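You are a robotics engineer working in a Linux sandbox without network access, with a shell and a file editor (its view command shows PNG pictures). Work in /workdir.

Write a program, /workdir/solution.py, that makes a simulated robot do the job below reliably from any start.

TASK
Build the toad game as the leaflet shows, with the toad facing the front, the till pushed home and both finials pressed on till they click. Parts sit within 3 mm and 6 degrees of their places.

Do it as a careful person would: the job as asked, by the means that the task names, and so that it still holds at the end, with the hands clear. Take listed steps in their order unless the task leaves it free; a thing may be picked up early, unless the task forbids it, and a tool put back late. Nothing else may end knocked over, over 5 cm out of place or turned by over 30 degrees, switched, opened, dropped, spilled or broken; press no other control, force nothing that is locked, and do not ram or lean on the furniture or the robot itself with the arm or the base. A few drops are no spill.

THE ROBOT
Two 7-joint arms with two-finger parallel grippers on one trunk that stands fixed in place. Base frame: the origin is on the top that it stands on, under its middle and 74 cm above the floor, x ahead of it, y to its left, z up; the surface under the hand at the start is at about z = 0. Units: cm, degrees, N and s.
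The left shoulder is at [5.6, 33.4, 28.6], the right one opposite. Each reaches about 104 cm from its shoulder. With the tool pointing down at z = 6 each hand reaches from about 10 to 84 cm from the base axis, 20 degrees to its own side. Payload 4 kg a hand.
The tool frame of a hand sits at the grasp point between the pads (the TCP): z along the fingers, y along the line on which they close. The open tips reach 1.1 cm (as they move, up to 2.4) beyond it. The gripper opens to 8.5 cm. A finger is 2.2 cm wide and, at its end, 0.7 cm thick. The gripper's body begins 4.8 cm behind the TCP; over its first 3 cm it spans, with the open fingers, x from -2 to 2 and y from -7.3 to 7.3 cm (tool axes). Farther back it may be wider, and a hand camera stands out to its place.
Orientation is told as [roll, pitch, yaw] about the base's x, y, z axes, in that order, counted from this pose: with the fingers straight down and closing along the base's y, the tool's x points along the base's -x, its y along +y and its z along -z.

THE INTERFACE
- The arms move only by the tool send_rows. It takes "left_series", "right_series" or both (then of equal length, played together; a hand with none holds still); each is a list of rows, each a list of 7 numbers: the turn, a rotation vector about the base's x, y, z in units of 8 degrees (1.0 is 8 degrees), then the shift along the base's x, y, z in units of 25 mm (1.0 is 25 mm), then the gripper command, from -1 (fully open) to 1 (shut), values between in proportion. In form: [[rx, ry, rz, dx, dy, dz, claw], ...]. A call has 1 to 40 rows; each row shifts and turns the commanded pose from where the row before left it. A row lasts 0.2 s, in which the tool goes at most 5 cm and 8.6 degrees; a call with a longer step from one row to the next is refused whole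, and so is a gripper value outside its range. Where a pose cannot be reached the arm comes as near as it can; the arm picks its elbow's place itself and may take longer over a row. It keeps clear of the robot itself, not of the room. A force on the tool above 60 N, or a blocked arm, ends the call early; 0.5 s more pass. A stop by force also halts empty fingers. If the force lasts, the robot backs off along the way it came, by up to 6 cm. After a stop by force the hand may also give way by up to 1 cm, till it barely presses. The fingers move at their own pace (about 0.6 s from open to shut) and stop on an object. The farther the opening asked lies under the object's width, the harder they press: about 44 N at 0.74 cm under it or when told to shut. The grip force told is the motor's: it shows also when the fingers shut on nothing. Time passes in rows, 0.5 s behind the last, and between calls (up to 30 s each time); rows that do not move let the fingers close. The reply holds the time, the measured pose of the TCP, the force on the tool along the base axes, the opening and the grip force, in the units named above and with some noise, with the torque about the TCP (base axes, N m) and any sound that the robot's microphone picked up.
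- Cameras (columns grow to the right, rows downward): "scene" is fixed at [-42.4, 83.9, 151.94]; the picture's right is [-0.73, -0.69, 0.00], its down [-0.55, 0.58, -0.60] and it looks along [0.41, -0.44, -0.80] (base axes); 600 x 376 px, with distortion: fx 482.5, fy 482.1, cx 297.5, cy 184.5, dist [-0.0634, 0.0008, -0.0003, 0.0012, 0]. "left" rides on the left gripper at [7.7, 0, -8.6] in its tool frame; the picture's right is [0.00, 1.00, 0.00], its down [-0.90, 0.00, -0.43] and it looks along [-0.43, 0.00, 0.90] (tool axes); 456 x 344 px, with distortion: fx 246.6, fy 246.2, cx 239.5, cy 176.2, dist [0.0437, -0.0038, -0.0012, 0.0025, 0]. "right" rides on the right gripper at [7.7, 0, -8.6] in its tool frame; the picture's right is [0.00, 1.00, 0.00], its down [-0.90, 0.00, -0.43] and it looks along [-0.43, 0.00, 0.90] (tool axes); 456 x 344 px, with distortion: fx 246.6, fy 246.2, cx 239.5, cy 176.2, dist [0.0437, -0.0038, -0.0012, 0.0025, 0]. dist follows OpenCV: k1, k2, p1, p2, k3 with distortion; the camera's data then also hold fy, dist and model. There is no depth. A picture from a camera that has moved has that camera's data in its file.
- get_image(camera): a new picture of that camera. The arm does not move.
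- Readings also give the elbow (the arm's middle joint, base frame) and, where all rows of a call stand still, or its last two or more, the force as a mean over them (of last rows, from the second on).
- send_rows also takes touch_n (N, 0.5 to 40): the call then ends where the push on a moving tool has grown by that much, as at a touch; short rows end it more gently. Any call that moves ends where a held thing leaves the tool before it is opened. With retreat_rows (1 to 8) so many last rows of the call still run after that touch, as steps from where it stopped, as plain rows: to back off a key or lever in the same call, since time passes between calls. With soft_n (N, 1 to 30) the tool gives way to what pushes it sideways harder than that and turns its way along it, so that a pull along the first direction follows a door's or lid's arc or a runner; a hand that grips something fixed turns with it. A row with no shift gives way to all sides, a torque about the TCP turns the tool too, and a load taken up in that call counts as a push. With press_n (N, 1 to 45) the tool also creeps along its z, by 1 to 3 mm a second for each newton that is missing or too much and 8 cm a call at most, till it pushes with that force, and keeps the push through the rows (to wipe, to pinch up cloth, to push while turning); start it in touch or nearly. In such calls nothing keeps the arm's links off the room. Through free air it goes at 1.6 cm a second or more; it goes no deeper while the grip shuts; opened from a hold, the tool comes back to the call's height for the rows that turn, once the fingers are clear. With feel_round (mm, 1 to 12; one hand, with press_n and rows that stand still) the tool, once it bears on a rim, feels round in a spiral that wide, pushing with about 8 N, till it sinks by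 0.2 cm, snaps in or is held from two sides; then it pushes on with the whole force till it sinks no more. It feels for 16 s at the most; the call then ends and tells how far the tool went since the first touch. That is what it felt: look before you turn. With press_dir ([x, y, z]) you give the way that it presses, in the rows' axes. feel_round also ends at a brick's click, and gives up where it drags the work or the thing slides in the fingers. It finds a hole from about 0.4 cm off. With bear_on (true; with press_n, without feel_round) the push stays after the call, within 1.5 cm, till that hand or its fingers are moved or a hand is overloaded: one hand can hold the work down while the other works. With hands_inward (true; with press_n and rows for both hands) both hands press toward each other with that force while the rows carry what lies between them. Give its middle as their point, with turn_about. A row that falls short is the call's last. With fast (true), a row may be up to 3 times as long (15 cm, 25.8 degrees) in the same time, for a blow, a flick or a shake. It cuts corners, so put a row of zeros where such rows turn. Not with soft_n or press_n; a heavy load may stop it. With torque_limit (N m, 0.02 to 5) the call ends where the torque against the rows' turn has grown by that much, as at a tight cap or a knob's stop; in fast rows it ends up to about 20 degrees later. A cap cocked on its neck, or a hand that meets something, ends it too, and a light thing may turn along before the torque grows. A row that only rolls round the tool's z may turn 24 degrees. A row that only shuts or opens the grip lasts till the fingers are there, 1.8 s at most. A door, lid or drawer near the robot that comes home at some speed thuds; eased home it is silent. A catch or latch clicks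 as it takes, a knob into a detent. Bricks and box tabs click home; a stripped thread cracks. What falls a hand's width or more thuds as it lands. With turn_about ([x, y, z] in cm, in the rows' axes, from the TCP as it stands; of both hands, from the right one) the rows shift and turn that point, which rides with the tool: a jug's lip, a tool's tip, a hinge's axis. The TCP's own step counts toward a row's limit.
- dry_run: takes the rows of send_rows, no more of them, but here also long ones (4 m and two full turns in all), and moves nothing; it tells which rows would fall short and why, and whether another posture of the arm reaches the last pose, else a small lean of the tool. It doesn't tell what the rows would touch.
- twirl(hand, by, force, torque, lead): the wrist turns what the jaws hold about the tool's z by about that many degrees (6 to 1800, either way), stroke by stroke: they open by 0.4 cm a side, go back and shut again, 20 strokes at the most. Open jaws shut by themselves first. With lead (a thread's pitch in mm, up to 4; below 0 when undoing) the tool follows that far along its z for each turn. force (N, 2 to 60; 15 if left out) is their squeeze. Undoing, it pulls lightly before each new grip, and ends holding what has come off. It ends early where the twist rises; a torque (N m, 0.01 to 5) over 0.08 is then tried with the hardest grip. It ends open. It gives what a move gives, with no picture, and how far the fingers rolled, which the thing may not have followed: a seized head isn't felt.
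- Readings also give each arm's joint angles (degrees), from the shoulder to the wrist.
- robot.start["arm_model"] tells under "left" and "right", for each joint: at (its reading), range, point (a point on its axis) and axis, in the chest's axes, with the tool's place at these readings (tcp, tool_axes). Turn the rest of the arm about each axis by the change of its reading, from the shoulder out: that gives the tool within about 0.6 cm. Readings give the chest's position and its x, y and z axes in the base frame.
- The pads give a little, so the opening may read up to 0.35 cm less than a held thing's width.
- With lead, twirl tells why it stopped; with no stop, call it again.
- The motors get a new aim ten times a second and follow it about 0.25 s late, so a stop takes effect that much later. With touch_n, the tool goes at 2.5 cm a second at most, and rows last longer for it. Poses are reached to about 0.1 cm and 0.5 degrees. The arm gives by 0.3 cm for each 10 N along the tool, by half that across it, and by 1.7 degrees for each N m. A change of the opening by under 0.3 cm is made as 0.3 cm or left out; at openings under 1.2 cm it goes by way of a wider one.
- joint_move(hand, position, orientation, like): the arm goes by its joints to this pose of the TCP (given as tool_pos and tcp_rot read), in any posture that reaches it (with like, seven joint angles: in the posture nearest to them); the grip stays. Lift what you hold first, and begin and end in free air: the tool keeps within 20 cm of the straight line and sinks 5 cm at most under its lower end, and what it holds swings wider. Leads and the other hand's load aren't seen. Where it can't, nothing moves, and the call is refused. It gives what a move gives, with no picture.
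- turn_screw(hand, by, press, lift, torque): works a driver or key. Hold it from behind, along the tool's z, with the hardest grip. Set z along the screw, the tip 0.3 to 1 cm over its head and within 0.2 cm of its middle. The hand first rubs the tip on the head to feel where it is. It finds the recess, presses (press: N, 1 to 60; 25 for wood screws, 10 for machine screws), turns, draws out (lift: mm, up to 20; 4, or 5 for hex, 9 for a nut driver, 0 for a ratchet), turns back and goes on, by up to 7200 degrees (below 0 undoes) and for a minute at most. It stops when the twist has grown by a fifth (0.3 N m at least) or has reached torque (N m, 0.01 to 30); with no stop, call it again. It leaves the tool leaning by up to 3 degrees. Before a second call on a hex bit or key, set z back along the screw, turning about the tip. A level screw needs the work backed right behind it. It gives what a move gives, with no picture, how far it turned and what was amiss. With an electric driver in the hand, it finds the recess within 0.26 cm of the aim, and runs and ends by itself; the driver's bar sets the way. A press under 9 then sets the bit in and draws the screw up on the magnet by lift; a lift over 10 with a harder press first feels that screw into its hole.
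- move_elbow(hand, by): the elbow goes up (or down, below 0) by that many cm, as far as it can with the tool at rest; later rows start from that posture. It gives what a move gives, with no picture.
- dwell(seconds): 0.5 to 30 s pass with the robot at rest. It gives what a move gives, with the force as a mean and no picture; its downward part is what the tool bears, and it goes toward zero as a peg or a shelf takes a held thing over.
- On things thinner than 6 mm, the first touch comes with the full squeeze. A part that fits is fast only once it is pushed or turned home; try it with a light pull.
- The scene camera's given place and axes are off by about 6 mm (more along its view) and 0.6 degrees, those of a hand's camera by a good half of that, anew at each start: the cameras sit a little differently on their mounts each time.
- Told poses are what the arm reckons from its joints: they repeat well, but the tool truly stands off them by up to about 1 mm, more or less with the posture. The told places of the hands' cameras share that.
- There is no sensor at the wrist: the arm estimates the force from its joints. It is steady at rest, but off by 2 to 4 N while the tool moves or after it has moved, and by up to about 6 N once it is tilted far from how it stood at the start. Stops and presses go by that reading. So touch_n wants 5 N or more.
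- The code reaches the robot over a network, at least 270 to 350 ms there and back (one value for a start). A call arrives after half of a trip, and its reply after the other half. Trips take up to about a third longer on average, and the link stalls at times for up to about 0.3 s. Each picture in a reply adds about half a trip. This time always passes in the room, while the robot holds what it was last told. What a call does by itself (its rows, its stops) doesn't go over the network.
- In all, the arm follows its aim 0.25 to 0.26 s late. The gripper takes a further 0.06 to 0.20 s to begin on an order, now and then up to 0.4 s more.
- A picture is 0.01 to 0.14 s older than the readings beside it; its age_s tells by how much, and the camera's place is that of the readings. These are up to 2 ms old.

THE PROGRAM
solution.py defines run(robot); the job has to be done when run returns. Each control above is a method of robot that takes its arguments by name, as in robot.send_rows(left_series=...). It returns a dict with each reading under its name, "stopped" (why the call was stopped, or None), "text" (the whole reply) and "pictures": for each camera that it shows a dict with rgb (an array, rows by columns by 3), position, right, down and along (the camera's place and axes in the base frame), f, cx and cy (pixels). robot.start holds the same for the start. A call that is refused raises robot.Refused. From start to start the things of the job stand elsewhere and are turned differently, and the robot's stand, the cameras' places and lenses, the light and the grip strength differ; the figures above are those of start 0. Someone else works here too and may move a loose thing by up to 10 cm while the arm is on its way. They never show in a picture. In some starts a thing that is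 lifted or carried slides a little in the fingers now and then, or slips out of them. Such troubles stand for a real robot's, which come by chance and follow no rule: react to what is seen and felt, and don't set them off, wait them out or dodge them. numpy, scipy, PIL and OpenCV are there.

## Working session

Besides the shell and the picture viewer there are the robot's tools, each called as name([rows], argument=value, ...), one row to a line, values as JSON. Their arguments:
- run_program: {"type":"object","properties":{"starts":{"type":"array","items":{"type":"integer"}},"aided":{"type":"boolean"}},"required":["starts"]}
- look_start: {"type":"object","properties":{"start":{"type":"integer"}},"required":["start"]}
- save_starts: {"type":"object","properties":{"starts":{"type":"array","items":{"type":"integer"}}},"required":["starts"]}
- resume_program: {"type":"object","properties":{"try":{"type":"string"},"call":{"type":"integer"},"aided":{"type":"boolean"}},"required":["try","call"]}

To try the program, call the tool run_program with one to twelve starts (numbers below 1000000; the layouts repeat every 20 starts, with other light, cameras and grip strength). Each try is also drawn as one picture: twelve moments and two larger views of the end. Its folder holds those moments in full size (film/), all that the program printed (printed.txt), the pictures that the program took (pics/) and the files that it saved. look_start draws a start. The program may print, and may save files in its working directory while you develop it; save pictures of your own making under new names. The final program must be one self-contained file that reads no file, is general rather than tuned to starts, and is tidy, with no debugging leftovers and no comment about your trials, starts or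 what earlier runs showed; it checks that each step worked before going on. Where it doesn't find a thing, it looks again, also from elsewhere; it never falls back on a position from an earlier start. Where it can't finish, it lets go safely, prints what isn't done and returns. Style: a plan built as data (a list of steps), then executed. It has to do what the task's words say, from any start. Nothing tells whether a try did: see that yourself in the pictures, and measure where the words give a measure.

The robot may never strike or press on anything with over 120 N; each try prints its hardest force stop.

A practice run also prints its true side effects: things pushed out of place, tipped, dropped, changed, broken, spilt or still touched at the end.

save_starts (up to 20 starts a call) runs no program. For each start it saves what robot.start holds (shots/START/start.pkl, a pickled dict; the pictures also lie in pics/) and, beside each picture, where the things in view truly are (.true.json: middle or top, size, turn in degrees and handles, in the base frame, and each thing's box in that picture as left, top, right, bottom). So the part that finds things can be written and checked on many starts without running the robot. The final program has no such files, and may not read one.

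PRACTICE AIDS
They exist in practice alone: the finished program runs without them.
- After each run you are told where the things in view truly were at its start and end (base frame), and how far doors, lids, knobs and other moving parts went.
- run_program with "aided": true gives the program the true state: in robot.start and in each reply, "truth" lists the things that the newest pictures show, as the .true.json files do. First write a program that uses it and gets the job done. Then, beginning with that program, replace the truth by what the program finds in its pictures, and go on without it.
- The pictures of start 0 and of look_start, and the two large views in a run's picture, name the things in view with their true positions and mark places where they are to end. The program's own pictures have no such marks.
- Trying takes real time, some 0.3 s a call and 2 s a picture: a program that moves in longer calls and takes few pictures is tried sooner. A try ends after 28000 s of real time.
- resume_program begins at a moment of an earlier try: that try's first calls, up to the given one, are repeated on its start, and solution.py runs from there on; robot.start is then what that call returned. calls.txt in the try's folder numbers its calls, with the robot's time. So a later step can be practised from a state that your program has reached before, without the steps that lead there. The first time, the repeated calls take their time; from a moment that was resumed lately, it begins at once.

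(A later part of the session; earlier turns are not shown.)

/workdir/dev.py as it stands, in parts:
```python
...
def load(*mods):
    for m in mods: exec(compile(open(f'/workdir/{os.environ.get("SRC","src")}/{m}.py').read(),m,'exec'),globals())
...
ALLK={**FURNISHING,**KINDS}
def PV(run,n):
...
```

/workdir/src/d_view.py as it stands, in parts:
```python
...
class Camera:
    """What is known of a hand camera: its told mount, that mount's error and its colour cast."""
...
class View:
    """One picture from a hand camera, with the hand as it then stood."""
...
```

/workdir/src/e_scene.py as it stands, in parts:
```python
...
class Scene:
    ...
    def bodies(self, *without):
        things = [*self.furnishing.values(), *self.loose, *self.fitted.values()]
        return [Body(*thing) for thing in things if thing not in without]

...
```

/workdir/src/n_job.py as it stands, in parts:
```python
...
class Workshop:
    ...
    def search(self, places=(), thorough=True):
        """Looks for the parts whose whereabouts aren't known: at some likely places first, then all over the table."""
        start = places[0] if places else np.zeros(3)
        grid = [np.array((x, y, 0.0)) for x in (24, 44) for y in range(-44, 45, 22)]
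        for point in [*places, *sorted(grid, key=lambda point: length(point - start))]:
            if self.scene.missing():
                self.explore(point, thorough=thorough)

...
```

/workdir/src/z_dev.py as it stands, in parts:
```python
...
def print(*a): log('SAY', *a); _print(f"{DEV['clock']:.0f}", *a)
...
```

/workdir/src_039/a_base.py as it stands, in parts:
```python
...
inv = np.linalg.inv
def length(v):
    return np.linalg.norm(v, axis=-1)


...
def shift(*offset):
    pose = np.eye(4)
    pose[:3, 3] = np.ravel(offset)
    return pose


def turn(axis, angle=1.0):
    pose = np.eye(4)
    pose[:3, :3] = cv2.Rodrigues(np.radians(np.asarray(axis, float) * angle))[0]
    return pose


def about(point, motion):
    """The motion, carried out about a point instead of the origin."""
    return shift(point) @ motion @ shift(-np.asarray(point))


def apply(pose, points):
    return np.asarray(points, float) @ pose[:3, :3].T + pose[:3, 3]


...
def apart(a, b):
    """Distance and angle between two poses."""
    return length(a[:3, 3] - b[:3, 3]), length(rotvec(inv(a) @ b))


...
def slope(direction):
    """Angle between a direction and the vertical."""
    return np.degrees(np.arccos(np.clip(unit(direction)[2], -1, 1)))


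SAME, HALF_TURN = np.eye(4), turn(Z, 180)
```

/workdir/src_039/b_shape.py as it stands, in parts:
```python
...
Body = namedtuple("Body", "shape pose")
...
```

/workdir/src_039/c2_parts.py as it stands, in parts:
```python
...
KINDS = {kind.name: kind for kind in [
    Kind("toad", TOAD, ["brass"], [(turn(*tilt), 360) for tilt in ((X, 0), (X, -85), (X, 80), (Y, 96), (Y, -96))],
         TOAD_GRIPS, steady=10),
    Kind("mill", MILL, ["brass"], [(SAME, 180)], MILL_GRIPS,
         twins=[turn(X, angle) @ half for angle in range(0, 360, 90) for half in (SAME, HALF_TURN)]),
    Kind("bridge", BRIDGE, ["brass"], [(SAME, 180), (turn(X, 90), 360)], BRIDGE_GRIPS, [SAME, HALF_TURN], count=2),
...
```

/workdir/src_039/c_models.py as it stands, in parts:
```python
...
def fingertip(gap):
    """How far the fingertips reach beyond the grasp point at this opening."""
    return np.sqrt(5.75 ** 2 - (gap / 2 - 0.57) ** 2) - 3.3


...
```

View /workdir/tmp/a.png

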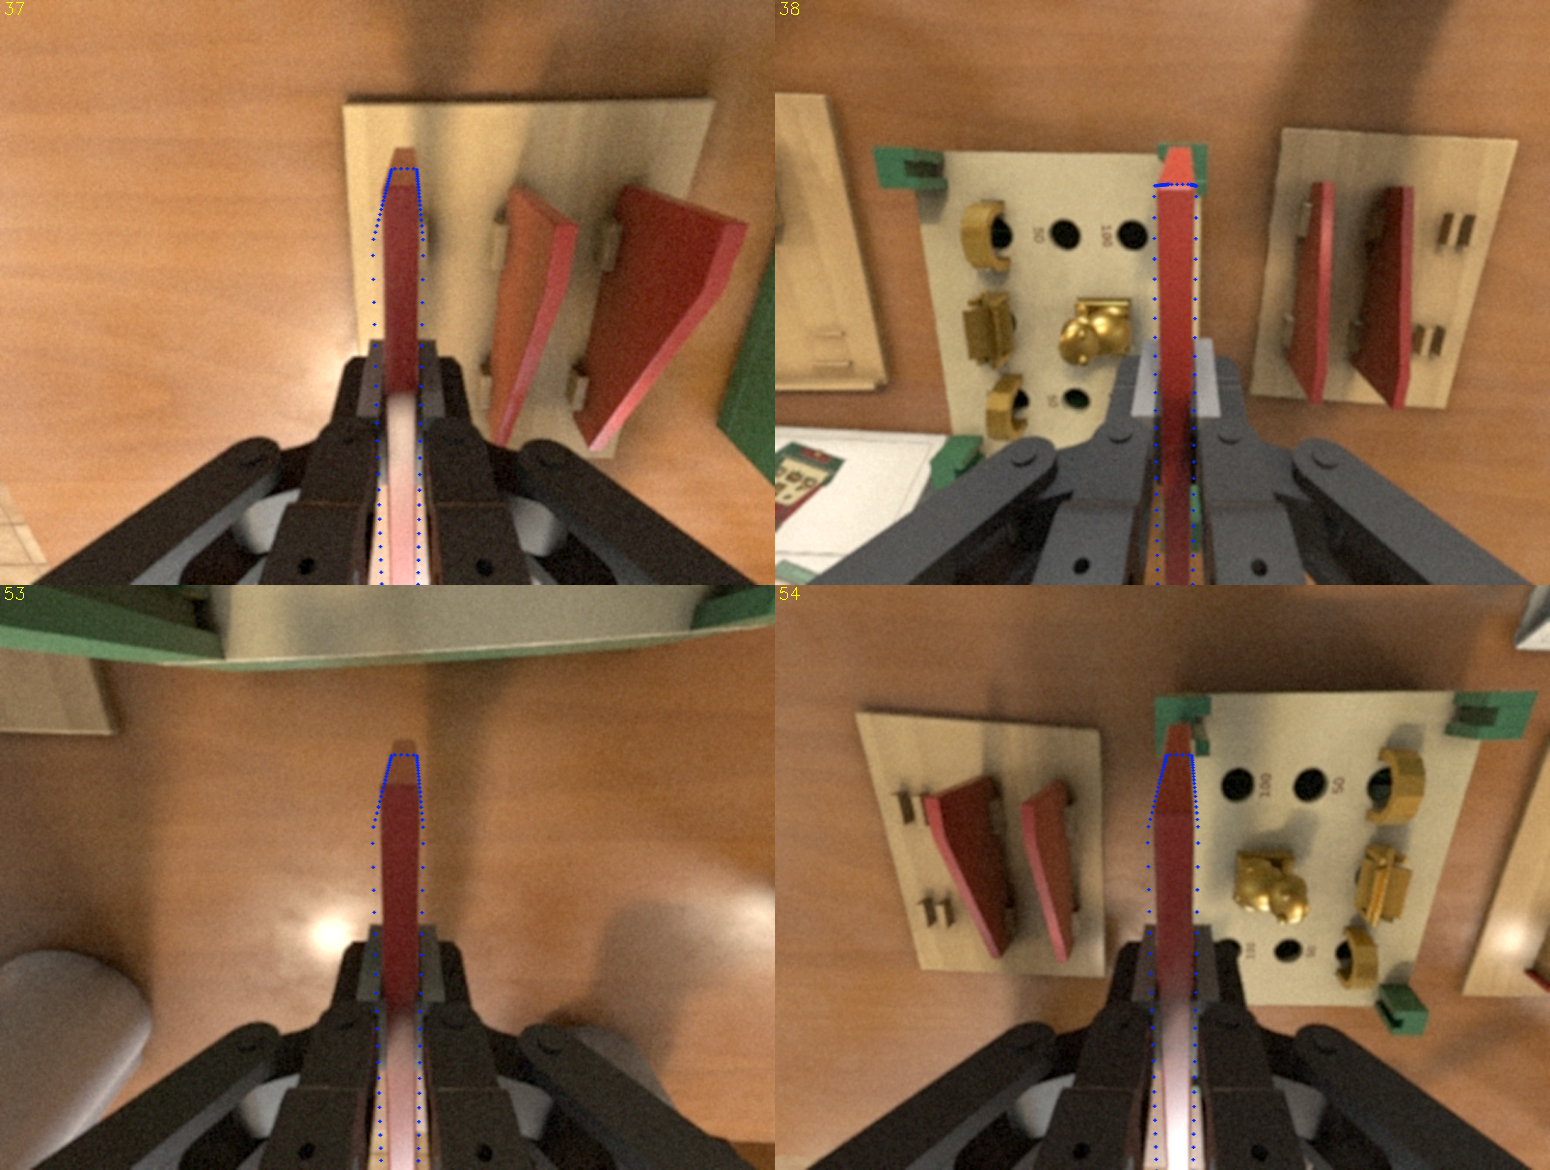

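```bash
cd /workdir; cat > t131.py <<'E'
import glob,re,numpy as np
rows=[]
for f in sorted(glob.glob('runs/0[1-4]*/log.txt')):
    last=None
    for l in open(f):
        m=re.search(r'LOOK (\d+)',l)
        if m: last=int(m[1])
        m=re.search(r'held (back wall|side wall) moved \[(.*?)\] \[(.*?)\] sup (\S+) true-est \[(.*?)\] tilt (\S+)/(\S+) yaw',l)
        if m:
            mv,rv,te=[np.array(m[i].split(),float) for i in (2,3,5)]
            rows.append((f.split('/')[1],last,m[1],mv,rv[1],float(m[4]),te,float(m[6]),float(m[7])))
print(len(rows))
for r in rows:
    if r[0]>='018' and (abs(r[3][2])>.5 or abs(r[4])>3 or abs(r[6][2])>.6 or abs(r[7]-r[8])>3) and r[0]!='040_start221': print(r[0],r[1],r[2],r[3],r[4],'sup',r[5],r[6],r[7],r[8])
s=np.array([r[5] for r in rows if r[0]>='018']); print(np.percentile(s,[0,1,2,5,10,50]))
E
python t131.py; ls runs | tr '\n' ' ' | cut -c1-3000
```

```text
1989
018_start64 42 back wall [-0.06  0.    0.43] 5.6 sup 0.77 [-0.02 -0.02  0.  ] 5.0 5.7
018_start64 47 side wall [-0.08  0.    0.1 ] -4.5 sup 0.68 [-0.23  0.02 -0.08] 0.0 4.7
018_start64 55 side wall [-0.07 -0.    1.39] -0.5 sup 0.8 [ 0.06 -0.    0.2 ] 0.0 0.3
018_start72 62 back wall [0.04 0.   0.24] 3.6 sup 0.64 [0.05 0.01 0.35] 4.0 3.7
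018_start72 67 side wall [-0.03  0.    2.05] -7.2 sup 0.66 [-0.41  0.07 -0.8 ] 0.0 7.4
018_start72 68 side wall [0. 0. 0.] 0.0 sup 0.79 [-0.34  0.16 -0.78] 8.0 1.2
018_start72 69 side wall [0. 0. 0.] 0.0 sup 0.78 [-0.42  0.13 -0.76] 8.0 1.2
018_start72 70 side wall [0. 0. 0.] 0.0 sup 0.8 [-0.4   0.13 -0.84] 9.0 1.3
018_start72 71 side wall [-0.03  0.    0.  ] 0.1 sup 0.79 [-0.35  0.15 -0.78] 9.0 1.5
018_start76 69 back wall [ 0.05  0.   -0.12] -4.6 sup 0.66 [-0.18 -0.07 -0.57] 9.0 5.0
018_start76 70 back wall [ 0.    0.   -0.02] -0.3 sup 0.64 [-0.17 -0.08 -0.64] 5.0 0.4
018_start76 71 back wall [ 0.1   0.   -0.17] -2.6 sup 0.66 [-0.22 -0.04 -0.65] 8.0 2.6
018_start76 72 back wall [ 0.    0.   -0.01] -0.1 sup 0.69 [ 0.19 -0.07 -1.25] 13.0 0.0
018_start76 73 back wall [ 0.    0.   -0.01] -0.1 sup 0.59 [ 0.46 -0.11 -1.62] 19.0 0.4
018_start76 74 back wall [0. 0. 0.] 0.0 sup 0.76 [ 0.42 -0.13 -1.59] 18.0 0.1
018_start76 75 back wall [0. 0. 0.] 0.0 sup 0.74 [ 0.36 -0.08 -1.67] 19.0 0.3
018_start76 94 side wall [-0.    0.    0.85] 0.9 sup 0.72 [-0.02 -0.01 -0.13] 3.0 2.0
018_start76 105 side wall [0.25 0.   0.12] -3.7 sup 0.75 [-0.09  0.05  0.03] 45.0 44.7
018_start91 66 side wall [0.07 0.   1.97] -1.1 sup 0.71 [ 0.03 -0.07 -0.09] 1.0 1.3
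019_start107 55 side wall [0.06 0.   0.04] 0.4 sup 0.65 [-0.05  0.05  0.61] 3.0 1.3
019_start109 37 side wall [-0.   0.   0.6] 1.0 sup 0.63 [-0.07  0.05 -0.07] 2.0 2.1
019_start109 47 side wall [0.05 0.   0.48] 3.1 sup 0.6 [-0.2   0.01  0.09] 4.0 4.4
019_start110 45 side wall [0.08 0.   0.96] -7.5 sup 0.6 [-0.52 -0.08 -0.91] 2.0 6.2
019_start110 46 side wall [ 0.03 -0.    0.01] 0.3 sup 0.62 [-0.56 -0.03 -1.  ] 9.0 1.3
019_start110 47 side wall [-0.03  0.    0.  ] -0.0 sup 0.61 [-0.52  0.02 -0.97] 9.0 1.4
019_start110 48 side wall [-0.03  0.    0.  ] 0.1 sup 0.64 [-0.53 -0.   -1.01] 9.0 1.5
019_start118 51 side wall [0.06 0.   0.95] 7.8 sup 0.68 [ 0.33  0.09 -0.97] 0.0 7.5
019_start118 52 side wall [0.04 0.   0.05] 1.0 sup 0.51 [ 0.39  0.11 -0.38] 7.0 1.8
019_start118 53 side wall [-0.    0.   -0.03] -0.1 sup 0.52 [ 0.38  0.11 -0.41] 7.0 0.9
019_start118 54 side wall [-0.05  0.   -0.28] -6.8 sup 0.61 [ 0.42  0.13 -0.09] 7.0 5.9
019_start118 55 side wall [-0.17  0.    0.25] -9.6 sup 0.69 [ 0.64  0.09 -0.4 ] 1.0 8.9
019_start118 56 side wall [0.1  0.   0.41] 4.5 sup 0.77 [ 0.49  0.12 -0.75] 10.0 5.2
019_start118 57 side wall [ 0.01 -0.    0.17] 1.8 sup 0.71 [ 0.53  0.06 -0.95] 6.0 2.5
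019_start118 58 side wall [0.06 0.   0.  ] 0.1 sup 0.68 [ 0.41  0.06 -0.95] 5.0 1.3
019_start118 59 side wall [ 0. -0.  0.] 0.1 sup 0.66 [ 0.45  0.13 -0.97] 5.0 0.9
019_start118 61 side wall [ 0.01  0.   -0.06] 0.4 sup 0.7 [ 0.44  0.11 -0.91] 4.0 0.8
021_start118 8 side wall [ 0.03 -0.   -0.02] -0.6 sup 0.52 [ 0.21  0.07 -1.53] 13.0 0.8
021_start118 9 side wall [ 0.    0.   -0.03] -0.1 sup 0.52 [ 0.18  0.08 -1.52] 12.0 0.8
021_start118 10 side wall [-0.03  0.   -0.02] 0.1 sup 0.52 [ 0.3   0.06 -1.48] 12.0 0.9
021_start118 11 side wall [-0.03  0.   -0.02] 0.1 sup 0.51 [ 0.32  0.12 -1.51] 12.0 1.0
021_start118 12 side wall [-0.   -0.   -0.02] 0.2 sup 0.52 [ 0.27  0.1  -1.45] 12.0 1.2
021_start118 23 side wall [-0.03 -0.   -0.04] 0.2 sup 0.47 [ 0.83  0.12 -1.45] 13.0 0.1
021_start118 24 side wall [-0.   -0.   -0.03] -0.1 sup 0.46 [ 0.86  0.11 -1.43] 12.0 0.7
021_start118 25 side wall [-0.  0. -0.] -0.1 sup 0.45 [ 0.86  0.13 -1.41] 12.0 0.6
021_start118 26 side wall [-0.01 -0.   -0.04] -0.6 sup 0.46 [ 0.86  0.11 -1.41] 12.0 0.3
021_start118 27 side wall [0.03 0.   0.02] -0.1 sup 0.45 [ 0.88  0.06 -1.48] 11.0 0.5
021_start118 38 side wall [ 0.  0. -0.] -0.1 sup 0.4 [ 1.25  0.02 -1.46] 13.0 0.4
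021_start118 39 side wall [ 0.   -0.   -0.03] -0.1 sup 0.39 [ 1.25  0.   -1.43] 12.0 0.7
021_start118 40 side wall [ 0.    0.   -0.01] -0.3 sup 0.38 [ 1.22 -0.04 -1.53] 12.0 0.5
021_start118 41 side wall [-0.   -0.   -0.02] 0.2 sup 0.39 [ 1.28  0.06 -1.5 ] 12.0 1.0
021_start118 42 side wall [-0.    0.    0.01] 0.3 sup 0.38 [ 1.24 -0.01 -1.53] 12.0 1.2
022_start129 37 side wall [0.03 0.   0.51] 1.4 sup 0.63 [-0.21  0.06 -0.08] 2.0 1.9
025_start157 36 side wall [-0.03 -0.    1.79] 0.4 sup 0.7 [-0.05  0.08 -0.03] 0.0 0.6
028_start181 53 side wall [0.03 0.   0.52] 0.9 sup 0.58 [-0.02 -0.19 -0.01] 2.0 1.4
028_start183 42 side wall [-0.01  0.    1.23] 2.0 sup 0.63 [ 0.19  0.04 -0.09] 3.0 2.8
029_start187 64 side wall [-0.    0.    0.53] 1.0 sup 0.64 [-0.03  0.08 -0.08] 2.0 1.8
029_start192 82 side wall [-0.03  0.    0.52] 1.4 sup 0.71 [-0.14 -0.01  0.03] 2.0 2.6
029_start198 50 side wall [ 0.03 -0.    0.54] 0.6 sup 0.71 [-0.11  0.   -0.08] 2.0 1.7
037_start181 41 side wall [-0.   -0.    1.41] 0.4 sup 0.66 [-0.21  0.04 -0.02] 0.0 0.4
037_start181 49 side wall [-0.03 -0.    1.67] -0.1 sup 0.58 [-0.2   0.05 -0.1 ] 0.0 0.2
037_start181 52 side wall [ 0.2   0.   -0.01] 3.5 sup 0.6 [-0.34 -0.16  0.46] 2.0 4.4
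037_start183 51 side wall [ 0.   -0.    0.39] -0.4 sup 0.6 [-0.09 -0.18  0.61] 0.0 0.7
037_start183 53 side wall [ 0.   -0.    0.03] 0.1 sup 0.58 [0.07 0.09 0.61] 2.0 1.1
037_start183 54 side wall [-0.   -0.   -0.03] -0.1 sup 0.61 [0.05 0.03 0.64] 1.0 0.8
037_start183 55 side wall [0.   0.   0.53] 1.0 sup 0.66 [0.02 0.05 0.14] 1.0 1.7
038_start183 86 side wall [0.06 0.   0.02] 11.7 sup 0.53 [ 0.54 -0.03  0.03] 2.0 13.0
038_start183 87 side wall [ 0.    0.   -0.03] -0.1 sup 0.49 [ 0.5  -0.03  0.04] 13.0 1.2
038_start183 88 side wall [0.03 0.   0.03] 0.4 sup 0.43 [ 0.46 -0.07 -0.01] 13.0 1.7
038_start183 89 side wall [0. 0. 0.] -0.0 sup 0.45 [ 0.39 -0.08  0.06] 9.0 1.2
038_start183 91 side wall [ 0.04 -0.    0.53] -7.6 sup 0.66 [ 0.29 -0.07 -0.41] 5.0 6.3
038_start183 102 side wall [-0.06  0.    0.19] 3.1 sup 0.67 [-0.21 -0.08  0.56] 5.0 3.7
040_start231 33 back wall [-0.03  0.    0.12] 3.7 sup 0.66 [ 0.07 -0.03  0.16] 4.0 3.9
040_start234 56 side wall [ 0.08 -0.    0.54] 2.3 sup 0.65 [-0.19  0.   -0.26] 0.0 3.6
040_start236 60 side wall [0.1  0.   1.27] -0.9 sup 0.71 [ 0.21  0.05 -1.29] 45.0 44.7
040_start236 61 side wall [-0.03  0.    0.  ] 0.1 sup 0.63 [ 0.28  0.02 -1.33] 0.0 1.4
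040_start236 62 side wall [-0.   -0.    0.02] 0.0 sup 0.63 [ 0.37 -0.04 -1.39] 0.0 1.4
040_start236 63 side wall [-0. -0. -0.] 0.0 sup 0.63 [ 0.34 -0.05 -1.33] 0.0 1.3
040_start236 64 side wall [ 0.   -0.    0.03] 0.1 sup 0.61 [ 0.36 -0.05 -1.4 ] 0.0 1.3
[0.37   0.4503 0.51   0.53   0.57   0.66  ]
002_start0 003_start0 004_start0 005_start0 006_start12 006_start13 006_start6 006_start9 007_start1 007_start3 008_start3 009_start3 010_start0 010_start1 010_start2 010_start4 011_start0 011_start1 012_start0 012_start1 012_start4 013_start0 013_start17 013_start4 013_start6 014_start21 014_start22 014_start23 014_start26 014_start27 014_start29 014_start30 014_start32 014_start34 014_start36 014_start38 014_start39 015_start27 015_start38 016_start42 016_start43 016_start45 016_start46 016_start47 016_start48 016_start49 016_start50 016_start51 016_start52 016_start55 016_start59 017_start60 017_start61 017_start62 017_start64 017_start65 017_start68 017_start70 017_start72 017_start73 017_start74 017_start76 017_start78 018_start60 018_start64 018_start68 018_start72 018_start73 018_start76 018_start81 018_start83 018_start86 018_start87 018_start91 018_start95 019_start102 019_start103 019_start105 019_start107 019_start109 019_start110 019_start112 019_start114 019_start115 019_start117 019_start118 019_start119 020_start118 021_start118 022_start120 022_start122 022_start123 022_start126 022_start129 022_start131 022_start132 022_start134 022_start135 022_start137 022_start138 022_start139 023_start140 023_start141 023_start142 023_start143 023_start144 023_start145 023_start146 023_start147 023_start148 023_start149 023_start150 023_start151 024_start152 024_start153 024_start154 024_start155 024_start156 024_start157 024_start158 024_start159 024_start166 024_start169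 024_start171 024_start178 025_start157 027_start157 028_start180 028_start181 028_start183 028_start184 028_start187 028_start188 028_start190 028_start192 028_start194 028_start195 028_start197 028_start199 029_start174 029_start182 029_start185 029_start186 029_start187 029_start189 029_start191 029_start192 029_start193 029_start196 029_start198 029_start199 030_start199 031_start199 032_start199 033_start199 034_start199 035_start199 036_start199 037_start180 037_start181 037_start182 037_start183 037_start184 037_start186 037_start188 037_start189 037_start194 037_start195 037_start197 037_start199 038_start183 038_start189 038_start197 039_start200 039_start201 039_start202 039_start203 039_start204 039_start205 039_start206 039_start207 039_start208 039_start209 039_start210 039_start217 040_start221 040_start223 040_start226 040_start228 040_start231 040_start234 040_start236 040_start239 
```

```bash
cd /workdir; sed -n 20,47p src/c2_parts.py; sed -n 92,116p src/c2_parts.py; cat > t132.py <<'E'
from dev import *
import re
out=[]
for f in sorted(glob.glob('runs/0[1-4]*/log.txt')):
    run=f.split('/')[1]
    if run<'022' or run[:3] in('030','031','032','033','034','035','036'): continue
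    last=None
    for l in open(f):
        m=re.search(r'LOOK (\d+)',l)
        if m: last=int(m[1])
        m=re.search(r'held (back wall|side wall) moved \[(.*?)\] \[(.*?)\] sup (\S+) true-est \[(.*?)\] tilt (\S+)/(\S+) yaw',l)
        if m and os.path.exists(f'runs/{run}/v{last:03d}.pkl'):
            mv,rv,te=[np.array(m[i].split(),float) for i in (2,3,5)]
            out.append((run,last,m[1],mv,rv[1],float(m[4]),te,float(m[6]),float(m[7])))
print(len(out),len({o[0] for o in out})); pickle.dump(out,open('tmp/wallviews.pkl','wb'))
print([ (r,os.path.exists(f'runs/{r}/v{n:03d}.pkl')) for r,n in [('018_start72',67),('018_start64',55),('018_start91',66),('019_start110',45),('019_start118',51),('018_start76',69)]])
E
python t132.py
```

```text
    return Shape(0.2, brass=both_sides(box((1.5, 2.1), (-0.7, 0.7), (0, 1.7))) + arch)


def finial_shape():
    return Shape(0.2, brass=[lathe([(1.2, 0), (1.2, 1.1)], 24), lathe([(0.55, 1.1), (0.55, 1.8)], 12),
                             ball((0, 0, 2.35), 0.9, 20)])


def till_shape():
    frame = [box((-5, 5), (0, 6), (0, 0.3)), box((-5, 5), (5.6, 6), (0.3, 2.3)), box((-5, 5), (0, 0.4), (0.3, 2.3)),
             *both_sides(box((4.6, 5), (0.4, 5.6), (0.3, 2.3)), box((1.5, 1.85), (0.4, 5.6), (0.3, 2.3)))]
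    plate = [box((-5.6, 5.6), (-0.6, 0), zs) for zs in ((0, 2.29), (2.29, 3))]
    front = mark("red", [(-5.6, -0.6, 0), (5.6, -0.6, 0), (5.6, -0.6, 3), (-5.6, -0.6, 3)])
    return Shape(0.3, [front], wood=frame, red=plate, brass=[box((-0.8, 0.8), (-2.6, -0.6), (0.9, 2.1))])


def back_wall_shape():
    top = [(x, 8.3 - 0.65 * (x / 9.4) ** 2) for x in np.linspace(-9.4, 9.4, 9)]
    return Shape(0.4, red=[slab(top + [(9.4, 0), (-9.4, 0)], 0.4)])


def side_wall_shape():
    return Shape(0.4, red=[slab([(-7.4, 0), (7.4, 0), (7.4, 7.6), (5, 7.6), (-7.4, 2.85)], 0.4)])


TOAD, MILL, BRIDGE, FINIAL, TILL = toad_shape(), mill_shape(), bridge_shape(), finial_shape(), till_shape()
WALLS = BACK_WALL, SIDE_WALL = back_wall_shape(), side_wall_shape()
BOARD = Shape(0.6, tray=[box((-10, 10), (-11.5, 11.5), (0, 0.8)), box((-10, 10), (10.85, 11.5), (0.8, 2)),
    *rough_grips((0, 0, 1.4), X, 3.6, 0.4, STEEP),
    *rough_grips((1.2, 0, 1.3), Y, 3.6, 0.45, (45, 90, 135)),
    *rough_grips((-1.2, 0, 1.3), Y, 3.6, 0.45, (-45, -90, -135))]
MILL_GRIPS = [
    *grips((0, 0, 0), X, 5.4, 0.85),
    *grips((0, 0, 0), X, 5.4, 0.6, (0, -15, 15), effort=0.5),
    *grips((0, 0, 0), Y, 2.2, 0.3, effort=2),
    *rough_grips((0, 0, 0), X, 5.4, 0.4, (30, 45, 60)),
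    *rough_grips((0.6, 0, 0.4), Y, 2.2, 0.3, (45, 90))]
BRIDGE_GRIPS = [
    *grips((0, 0, 3.4), Y, 1.4, 1.2, (0, -15, 15)),
    *grips((0, 0, 3.4), Y, 1.4, 0.3, effort=1.5),
    *grips((0, 0, 1.3), X, 4.2, 0.4, (0, -15, 15), effort=2),
    *rough_grips((0, 0.45, 1.1), X, 4.2, 0.25, (-38, -45, -52, -135)),
    *rough_grips((0, 0, 1.1), X, 4.2, 0.5, (-90, 180)),
    *rough_grips((1.8, 0, 1.9), Y, 1.4, 0.6, (45, 90, 135)),
    *rough_grips((0, 0, 1.9), Z, 3.8, 0.5, [180], effort=2)]
BACK_WALL_GRIPS = [
    *wall_grips(BACK_WALL, 3.8, 4),
    *rough_grips((8.3, 0, 3.96), Z, 7.92, 0.3, (0, 180))]
SIDE_WALL_GRIPS = [
    *wall_grips(SIDE_WALL, 1.6, 4),
    *rough_grips((-6.3, 0, 1.84), Z, 3.68, 0.3, (0, 180)),
    *rough_grips((6.2, 0, 3.8), Z, 7.6, 0.3, (0, 180))]
FINIAL_GRIPS = [
836 57
[('018_start72', True), ('018_start64', True), ('018_start91', True), ('019_start110', True), ('019_start118', True), ('018_start76', True)]
```

```bash
cd /workdir; sed -n 1,112p src/d_view.py; sed -n 70,84p src/c2_parts.py; free -g
```

```text
# ---------------------------------------------------------------------------
# Pictures
# ---------------------------------------------------------------------------

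# Each material is a line of tones (log red/green, log blue/green), counted from
# the deck's cream, and the width of that line. Gloss draws a tone toward grey.
MATERIALS = {
    "cream": ([(-0.03, 0.08), (0.07, -0.12)], 0.06),
    "wood": ([(0.24, -0.12), (0.42, -0.5)], 0.06),
    "table": ([(0.3, 0.2), (0.68, -0.22), (0.87, -0.85)], 0.09),
    "brass": ([(0.25, -0.8), (0.5, -1.3), (0.9, -2.2), (0.9, -1.45), (1.4, -1.2)], 0.12),
    "green": ([(-0.6, 0.1), (-0.8, -0.35), (-1.5, -0.25)], 0.18),
    "red": ([(1.0, 0.4), (1.5, 0), (2.4, 0)], 0.15),
    "grey": ([(-0.1, 0.42), (-0.2, 0.55)], 0.1)}
LOOKS = {"tray": "wood", "paper": "grey", "pad": "grey", "red fold": "red", "wood fold": "wood", "rim": "cream"}
CREAM = np.array([0.2, -0.62])
TONE_STEP, TONE_LIMIT = 0.025, 2.5


def material_table():
    """For each tone, the chance of each material."""
    axis = np.arange(-TONE_LIMIT, TONE_LIMIT + TONE_STEP, TONE_STEP)
    tones = np.stack(np.meshgrid(axis, axis, indexing="ij"), -1)
    scores = []
    for line, width in MATERIALS.values():
        points = np.vstack([np.linspace(a, b, 12) for a, b in zip(line, line[1:])])
        scores.append((1 + (length(tones[:, :, None] - points).min(2) / width) ** 2 / 6) ** -4)
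    return np.float32(scores / np.sum(scores, 0))


MATERIAL_TABLE = material_table()


def small_motion(values):
    """A shift (three values) and a turn (three more) as one pose."""
    return shift(values[:3]) @ turn(values[3:6])


def sample(image, pixels):
    """The image's values at pixel places given as rows x columns x 2; zero outside."""
    return cv2.remap(image, pixels.astype(np.float32), None, cv2.INTER_LINEAR)


def fill(canvas, corners, value):
    outline = cv2.convexHull(np.int32(np.clip(corners, -4000, 4000) * 16))
    cv2.fillConvexPoly(canvas, outline, value, shift=4)


def camera_pose(picture):
    pose = shift(picture["position"])
    pose[:3, :3] = Rotation.from_matrix(np.array([picture["right"], picture["down"], picture["along"]]).T).as_matrix()
    return pose


class Camera:
    """What is known of a hand camera: its told mount, that mount's error and its colour cast."""

    def __init__(self, picture, tool):
        self.mount = inv(tool) @ camera_pose(picture)
        self.error, self.cream = np.eye(4), CREAM


class View:
    """One picture from a hand camera, with the hand as it then stood."""

    def __init__(self, picture, camera, gap, reading):
        self.camera, self.told, self.gap, self.reading = camera, camera_pose(picture), gap, reading
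        self.focal = np.array([picture["f"], picture.get("fy", picture["f"])])
        self.centre = np.array([picture["cx"], picture["cy"]])
        self.dist = np.array(picture.get("dist", np.zeros(5)), float)
        self.light = cv2.GaussianBlur(((picture["rgb"].astype(np.float32) + 0.5) / 256) ** 2.2, (0, 0), 0.6)
        logs = np.log(self.light + 0.002)
        self.tones = logs[..., [0, 2]] - logs[..., [1]]
        self.develop()

    def develop(self):
        """Applies the camera's calibration and sorts the pixels by material."""
        self.pose, self.tool = self.told @ self.camera.error, self.told @ inv(self.camera.mount)
        self.eye, self.hand = self.pose[:3, 3], [Body(shape, self.tool) for shape in gripper_shapes(round(self.gap, 1))]
        cells = np.rint((np.clip(self.tones - self.camera.cream, -TONE_LIMIT, TONE_LIMIT) + TONE_LIMIT) / TONE_STEP)
        chance = dict(zip(MATERIALS, MATERIAL_TABLE[:, cells[..., 0].astype(int), cells[..., 1].astype(int)]))
        brightness = self.light[..., 1]
        deck = np.average(brightness, weights=chance["cream"] * brightness + 1e-9)
        chance["dark"] = 1 / (1 + (brightness / np.float32(0.25 * deck)) ** 4)
        chance["cream"] = chance["cream"] * (1 - chance["dark"])
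        total = self.light.sum(2)
        chance["rim"] = 1 / (1 + (0.35 * cv2.dilate(cv2.blur(total, (3, 3)), np.ones((11, 11), np.uint8)) / total) ** 4)
        chance["red fold"], chance["wood fold"] = chance["red"], chance["wood"] + chance["table"] + chance["brass"]
        blank = chance["grey"] * np.clip(brightness / 0.1 - 1, 0, 1)
        chance["paper"] = cv2.morphologyEx(cv2.medianBlur(blank, 5), cv2.MORPH_CLOSE, np.ones((31, 31), np.uint8))
        darkest = cv2.erode(cv2.blur(brightness, (3, 3)), np.ones((25, 25), np.uint8))
        chance["pad"] = (0.3 + 0.7 * chance["grey"]) / (1 + (1.8 * darkest / brightness) ** 6)
        chance["tray"] = chance["wood"] + chance["brass"] + chance["red"]
        glaring = np.clip(10 * self.light[..., 0] - 7.5, 0, 1)
        murky = (1 - chance["green"]) / (1 + (brightness / 0.009) ** 4)
        chance["brass"] = np.maximum(chance["brass"], 0.45 * np.maximum(glaring, murky))    # these may be brass too
        self.chance = chance
        self.open = 1 - self.covered(patches(self.hand), 3)

    def project(self, points):
        local = (points - self.eye) @ self.pose[:3, :3]
        x, y = np.clip(np.moveaxis(local[..., :2] / np.maximum(local[..., 2:], 1e-3), -1, 0), -3, 3)
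        k1, k2, p1, p2, k3 = self.dist
        r = np.minimum(x * x + y * y, 2)
        gain = 1 + r * (k1 + r * (k2 + r * k3))
        return np.stack([x * gain + 2 * p1 * x * y + p2 * (r + 2 * x * x),
                         y * gain + 2 * p2 * x * y + p1 * (r + 2 * y * y)], -1) * self.focal + self.centre

    def covered(self, solids, margin):
        """One where these solids, grown by some pixels, show in the picture, else zero."""
        canvas = np.zeros(self.light.shape[:2], np.float32)
        for solid in solids:
    tools = [shift(pinch) @ turn(across, lean) @ align(Y, across) @ DOWN @ turn(Z, roll)
             for lean in leans for roll in rolls]
    return [Grip(tool @ shift(0, 0, bite - fingertip(width)), width, effort, rough) for tool in tools]


def rough_grips(pinch, across, width, bite, leans, effort=1.0):
    return grips(pinch, across, width, bite, leans, effort=effort, rough=True)


def wall_grips(shape, x, z):
    """Grips by the faces: off the middle, so that the hand's camera sees the nearer end; and rough ones all round."""
    found = grips((x, 0, z), Y, 0.8, 1.2, rolls=[180]) + grips((x, 0, z + 0.8), Y, 0.8, 1.2, rolls=[180], effort=1)
    for lean in range(0, 360, 45):
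        outside = shape.middle + 20 * turn(Y, lean)[:3, 2]
        depth = 20 * shape.entry(outside, shape.middle[None])[0][0] + 1.2
               total        used        free      shared  buff/cache   available
Mem:               3           0           3           0           0           3
Swap:              0           0           0
```

```bash
cd /workdir; cat > t133.py <<'E'
# builds a compact benchmark for follow_wall
from dev import *
rows=pickle.load(open('tmp/wallviews.pkl','rb')); rng=np.random.default_rng(0)
extra=[('018_start72',67),('018_start64',55),('018_start91',66),('019_start110',45),('019_start118',51),('018_start76',69),('018_start64',42),('018_start64',47),('018_start76',94),('018_start72',62)]
odd=lambda r: abs(r[3][2])>.45 or abs(r[4])>3 or abs(r[6][2])>.55 or abs(r[7]-r[8])>3
pick=[(r[0],r[1]) for r in rows if odd(r) or rng.random()<.3]+extra
cases=[]
for run,n in pick:
    try: v=PV(run,n)
    except Exception as e: print(run,n,repr(e)); continue
    k,g,w=v.d['held']; sh=KINDS[k].shape; held=inv(g); mid=apply(v.tool@held,sh.middle)
    T=[t for t in v.d['truth'] if k in t['name']]
    t=min(T,key=lambda t:length(mid-t['centre']))
    others=[b for b in v.scene.bodies() if not (b.shape is sh and length(apply(b.pose,sh.middle)-mid)<1.0)]
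    names={id(kk.shape):nm for nm,kk in ALLK.items()}
    cases.append(dict(run=run,n=n,kind=k,held=held,width=w,picture={**v.d['picture']},cam=(v.d['mount'],v.d['error'],v.d['cream']),gap=v.d['gap'],
        centre=apply(inv(v.tool),np.array(t['centre'],float)),tilt=t['tilt'],where=v.d['where'],others=[(names[id(b.shape)],b.pose) for b in others if id(b.shape) in names]))
pickle.dump(cases,open('tmp/wallbench.pkl','wb')); print(len(cases))
E
time OMP_NUM_THREADS=1 python t133.py; grep -n "def bodies" -A12 src/e_scene.py
```

```text
285
129:    def bodies(self, *without):
130-        things = [*self.furnishing.values(), *self.loose, *self.fitted.values()]
131-        return [Body(*thing) for thing in things if thing not in without]
132-
133-    def ground(self, point):
134-        """Height of what a part would stand on here."""
135-        tops = [0.0]
136-        for name, top in ("board", 0.8), ("rack", 0.8), ("cabinet", DECK):
137-            if name in self.furnishing:
138-                shape, pose = self.furnishing[name]
139-                if np.all(np.abs(apply(inv(pose), point)[:2]) < shape.corners.max(0)[:2]):
140-                    tops.append(top)
141-        return max(tops)
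real	0m5.270s
user	0m4.714s
sys	0m0.436s
```

```bash
cd /workdir; cat > t134.py <<'E'
from dev import *
cases=pickle.load(open('tmp/wallbench.pkl','rb'))
def view_of(c):
    cam=Camera.__new__(Camera); cam.mount,cam.error,cam.cream=c['cam']; v=View(c['picture'],cam,c['gap'],None); v.rgb=c['picture']['rgb']; v.name=f"{c['run']} {c['n']}"; return v
def nominal(c):
    k=KINDS[c['kind']]; best=None
    for g in k.grips:
        for tw in ([SAME,HALF_TURN] if c['kind']=='back wall' else [SAME]):
            h=inv(tw@g.tool) if False else inv(g.tool)
            d=length(apply(h,k.shape.middle)-apply(c['held'],k.shape.middle))+apart(h,c['held'])[1]/10
            if best is None or d<best[0]: best=d,h,g
    return best
def err(c,v,h):
    sh=KINDS[c['kind']].shape; e=c['centre']-apply(h,sh.middle); return np.array([e[0],e[2],slope((v.tool@h)[:3,2])-c['tilt']])
def gross(e): return abs(e[1])>.55 or abs(e[2])>3
def bench(fs,part=0,parts=1,show=True):
    rng=np.random.default_rng(1); R={n:[] for n in fs}
    for i,c in enumerate(cases):
        jit=rng.uniform((-.3,-2,-7),(.3,0,7))
        if i%parts!=part: continue
        v=view_of(c); sh=KINDS[c['kind']].shape; bl=[*v.hand,*[Body(ALLK[n].shape,p) for n,p in c['others']]]
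        pads=np.array((0,0,fingertip(c['width'])-0.8)); e0=err(c,v,c['held']); d,nom,g=nominal(c)
        priors=[('rec',c['held'])]
        if gross(e0) and d>.5: priors=[('nom',nom)]
        elif not gross(e0) and i%3==0: priors.append(('syn',about(pads,shift(jit[0],0,jit[1])@turn(Y,jit[2]))@c['held']))
        for tag,p in priors:
            line=[]; bad=False
            for n,f in fs.items():
                t=time.process_time(); h,s=f(sh,v,p,pads,bl); e=err(c,v,h); ep=err(c,v,p)
                R[n].append((tag,gross(ep),gross(e),e,s,time.process_time()-t,g.rough)); bad|=gross(e) or s<.4
                line.append(f"{n}:{np.round(e,1)} {s:.2f}{'*' if gross(e) else ' '}")
            if bad and show: print(i,v.name[:3],v.name[9:],c['kind'][0],tag,'R'*g.rough,np.round(ep,1),'|',*line)
    for n,r in R.items():
        a=[x for x in r if x[0]=='rec' and not x[1]]; b=[x for x in r if x[0]!='syn' and x[1]]; s=[x for x in r if x[0]=='syn']
        good=np.array([x[3] for x in a if not x[2]])
        print(n,'steady bad',sum(x[2] for x in a),len(a),'| slid bad',sum(x[2] for x in b),len(b),'| syn bad',sum(x[2] for x in s),len(s),'| sd',np.round(good.std(0),2),'sup',np.round(np.percentile([x[4] for x in r if not x[2]],[0,2,10,50]),2),'t',np.round(np.mean([x[5] for x in r]),2))
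if __name__=='__main__':
    np.set_printoptions(suppress=True); bench(dict(old=follow_wall))
E
time OMP_NUM_THREADS=1 python t134.py
```

```text
3 022 120 46 s syn  [0.4 0.5 0.2] | old:[ 0.3 -0.8  0.4] 0.65*
30 022 135 31 b syn  [-0.2  1.7  1.3] | old:[-0.6 -0.2  9.4] 0.72*
36 022 137 35 b syn  [-0.3  1.7  3.5] | old:[-0.2  1.7  3. ] 0.54*
54 028 181 45 s syn  [-0.1  0.6  0.1] | old:[-0.1  0.6 -0.8] 0.64*
66 028 184 44 s syn  [0.2 1.5 1. ] | old:[ 0.1 -0.8  0.6] 0.73*
72 028 190 60 b syn  [0.5 1.4 2.7] | old:[ 0.3 -0.7  1.3] 0.72*
93 029 174 42 s syn  [0.3 1.2 3.3] | old:[ 0.3 -1.1  0.7] 0.75*
99 029 182 91 s syn  [0.1 1.9 2.5] | old:[-0.1 -0.5  5.4] 0.78*
102 029 185 39 b syn  [-0.2  0.8  4.7] | old:[-0.2 -0.6  3.5] 0.60*
108 029 186 60 s syn  [0.1 1.8 1.3] | old:[0.2 1.8 4.6] 0.55*
114 029 187 73 s syn  [ 0.1  1.4 -0. ] | old:[ 0.1 -0.6  1. ] 0.70*
117 029 191 35 b syn  [-0.3  1.2  3. ] | old:[-0.2  0.9  1. ] 0.59*
120 029 192 68 b syn  [-0.2  1.8  2.5] | old:[-0.1 -0.5  3.1] 0.65*
150 037 181 67 s syn  [0.2 0.6 2.9] | old:[0.2 0.6 1. ] 0.59*
153 037 182 50 s syn  [ 0.4  0.6 -0.5] | old:[ 0.4 -0.9  1.1] 0.70*
155 037 183 51 s rec  [-0.1  1.   0.3] | old:[-0.1  0.6  0.7] 0.60*
156 037 183 52 s rec  [ 0.   0.6 -1. ] | old:[ 0.   0.6 -1. ] 0.59*
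157 037 183 53 s rec  [ 0.1  0.6 -1. ] | old:[ 0.1  0.6 -0.9] 0.58*
158 037 183 54 s rec  [ 0.   0.6 -0.1] | old:[ 0.   0.6 -0.2] 0.61*
168 037 186 46 b syn  [0.4 1.6 2.7] | old:[ 0.4 -1.1 -0.6] 0.57*
174 037 188 43 s syn  [0.2 1.2 0.4] | old:[ 0.2 -0.8  0.8] 0.73*
186 037 199 48 s syn  [0.4 2.  4.4] | old:[ 0.1  0.8 11.6] 0.55*
192 038 183 61 s syn  [0.  1.  3.8] | old:[-0.   0.8  0.1] 0.63*
193 038 183 86 s rec  [ 0.6  0.  -0.7] | old:[ 0.5  0.  11. ] 0.53*
194 038 183 87 s nom  [ 0.6  0.2 -1.6] | old:[ 0.6  0.1 -3.5] 0.49*
195 038 183 88 s nom  [ 0.6  0.2 -1.8] | old:[ 0.6  0.  -3.3] 0.51*
196 038 183 89 s nom  [0.5 0.3 2.7] | old:[ 0.4 -0.7  3.1] 0.61*
197 038 183 91 s nom  [0.4 0.3 6.6] | old:[ 0.4 -0.6  1.8] 0.62*
198 038 183 102 s rec  [-0.3  0.8 -4.3] | old:[-0.2  0.6 -1.3] 0.67*
201 038 189 47 s syn  [-0.3  1.8  4.3] | old:[-0.4  0.4  7.2] 0.69*
207 038 197 76 s syn  [-0.   2.1  2.1] | old:[ 0.1 -0.6  0.6] 0.74*
211 040 221 37 b rec  [0.6 2.3 0.4] | old:[ 0.5  2.2 10.2] 0.56*
212 040 221 38 b nom  [0.4 2.2 0.3] | old:[ 0.3  2.7 -9.3] 0.69*
213 040 221 39 b nom  [0.3 2.3 0.4] | old:[ 0.2  3.  -9.2] 0.66*
214 040 221 40 b nom  [ 0.4  2.5 -4.7] | old:[ 0.4  2.2 -9.9] 0.57*
215 040 221 41 b nom  [ 0.6  2.5 -5. ] | old:[ 0.6  2.5 -5. ] 0.40*
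216 040 221 42 b nom  [ 0.7  2.6 -5.1] | old:[ 0.7  2.6 -5.1] 0.39*
217 040 221 43 b nom  [ 0.6  2.5 -5.1] | old:[ 0.6  2.5 -5.4] 0.39*
218 040 221 44 b nom  [ 0.7  2.5 -5.3] | old:[ 0.7  2.5 -5.2] 0.39*
219 040 221 45 b nom  [ 0.7  2.6 -5.9] | old:[ 0.7  2.5 -5.6] 0.38*
220 040 221 46 b nom  [ 0.7  2.6 -5.8] | old:[ 0.7  2.6 -6.2] 0.40*
221 040 221 47 b nom  [ 0.7  2.5 -5.5] | old:[ 0.7  2.5 -5.3] 0.38*
222 040 221 48 b nom  [ 0.7  2.5 -5.5] | old:[ 0.7  2.5 -5.4] 0.37*
223 040 221 49 b nom  [ 0.7  2.6 -6.3] | old:[ 0.7  2.6 -5.9] 0.40*
224 040 221 53 b rec  [0.3 1.8 0.4] | old:[0.3 1.8 0.4] 0.37*
225 040 221 54 b rec  [ 0.5  2.4 -6.6] | old:[ 0.5  2.4 -6.6] 0.42*
226 040 221 55 b rec  [ 0.5  2.4 -7.6] | old:[ 0.5  2.4 -6.4] 0.45*
227 040 221 56 b rec  [  0.7   2.8 -16.8] | old:[  0.7   2.8 -16.8] 0.45*
228 040 221 57 b rec  [  0.5   2.8 -16.8] | old:[ 0.5  1.1 -6.3] 0.54*
229 040 221 58 b nom  [0.5 1.9 1.4] | old:[ 0.5  1.1 -5.8] 0.51*
230 040 221 59 b nom  [  1.4   2.7 -20.9] | old:[  1.4   2.7 -20.6] 0.47*
231 040 221 60 b nom  [  1.4   2.7 -23.3] | old:[  1.4   2.7 -23. ] 0.52*
232 040 221 61 b nom  [  1.4   2.8 -23.3] | old:[  1.4   2.8 -23. ] 0.50*
233 040 221 62 b nom  [  1.5   2.8 -23.1] | old:[  1.5   2.8 -22.9] 0.49*
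234 040 221 63 b nom  [  1.4   2.7 -23.1] | old:[  1.4   2.7 -23.3] 0.52*
237 040 221 78 s syn  [0.4 0.5 1.8] | old:[0.4 0.3 3.3] 0.54*
240 040 221 98 s syn  [-0.1  0.4  5.2] | old:[-0.1  0.6  5.3] 0.49*
243 040 223 55 s syn  [-0.   1.5  4.5] | old:[-0.1  0.7  0.8] 0.49*
252 040 234 31 b syn  [-0.2  1.3  4.1] | old:[-0.2 -1.2  4.1] 0.65*
258 040 234 56 s rec  [-0.1  0.3  1.4] | old:[-0.2 -0.3  3.6] 0.65*
263 040 236 60 s rec  [ 0.3 -0.  -0.3] | old:[ 0.2 -1.3 -0.3] 0.71*
264 040 236 61 s nom  [ 0.3 -0.8  2.2] | old:[ 0.2 -0.8  0.9] 0.62*
265 040 236 62 s nom  [ 0.4 -0.8  2.2] | old:[ 0.3 -0.8  0.9] 0.61*
266 040 236 63 s nom  [ 0.3 -0.8  2.1] | old:[ 0.3 -0.8  0.7] 0.62*
275 018 72 67 s rec  [-0.4  1.3  0.4] | old:[-0.4 -0.8  7.4] 0.66*
278 019 110 45 s rec  [-0.5  0.1 -0.7] | old:[-0.5 -0.9  4.2] 0.60*
279 019 118 51 s rec  [ 0.4 -0.   0.3] | old:[ 0.3 -1.   7.5] 0.68*
279 019 118 51 s syn  [0.7 1.7 3.3] | old:[0.5 0.2 8.9] 0.71*
280 018 76 69 b rec  [-0.1 -0.7 -8.6] | old:[-0.2 -0.6 -4. ] 0.66*
282 018 64 47 s rec  [-0.3  0.   0.2] | old:[-0.2 -0.1  4.7] 0.68*
old steady bad 6 234 | slid bad 35 48 | syn bad 26 77 | sd [0.11 0.08 0.4 ] sup [0.52 0.54 0.59 0.67] t 0.08
real	0m35.170s
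user	0m31.935s
sys	0m3.521s
```

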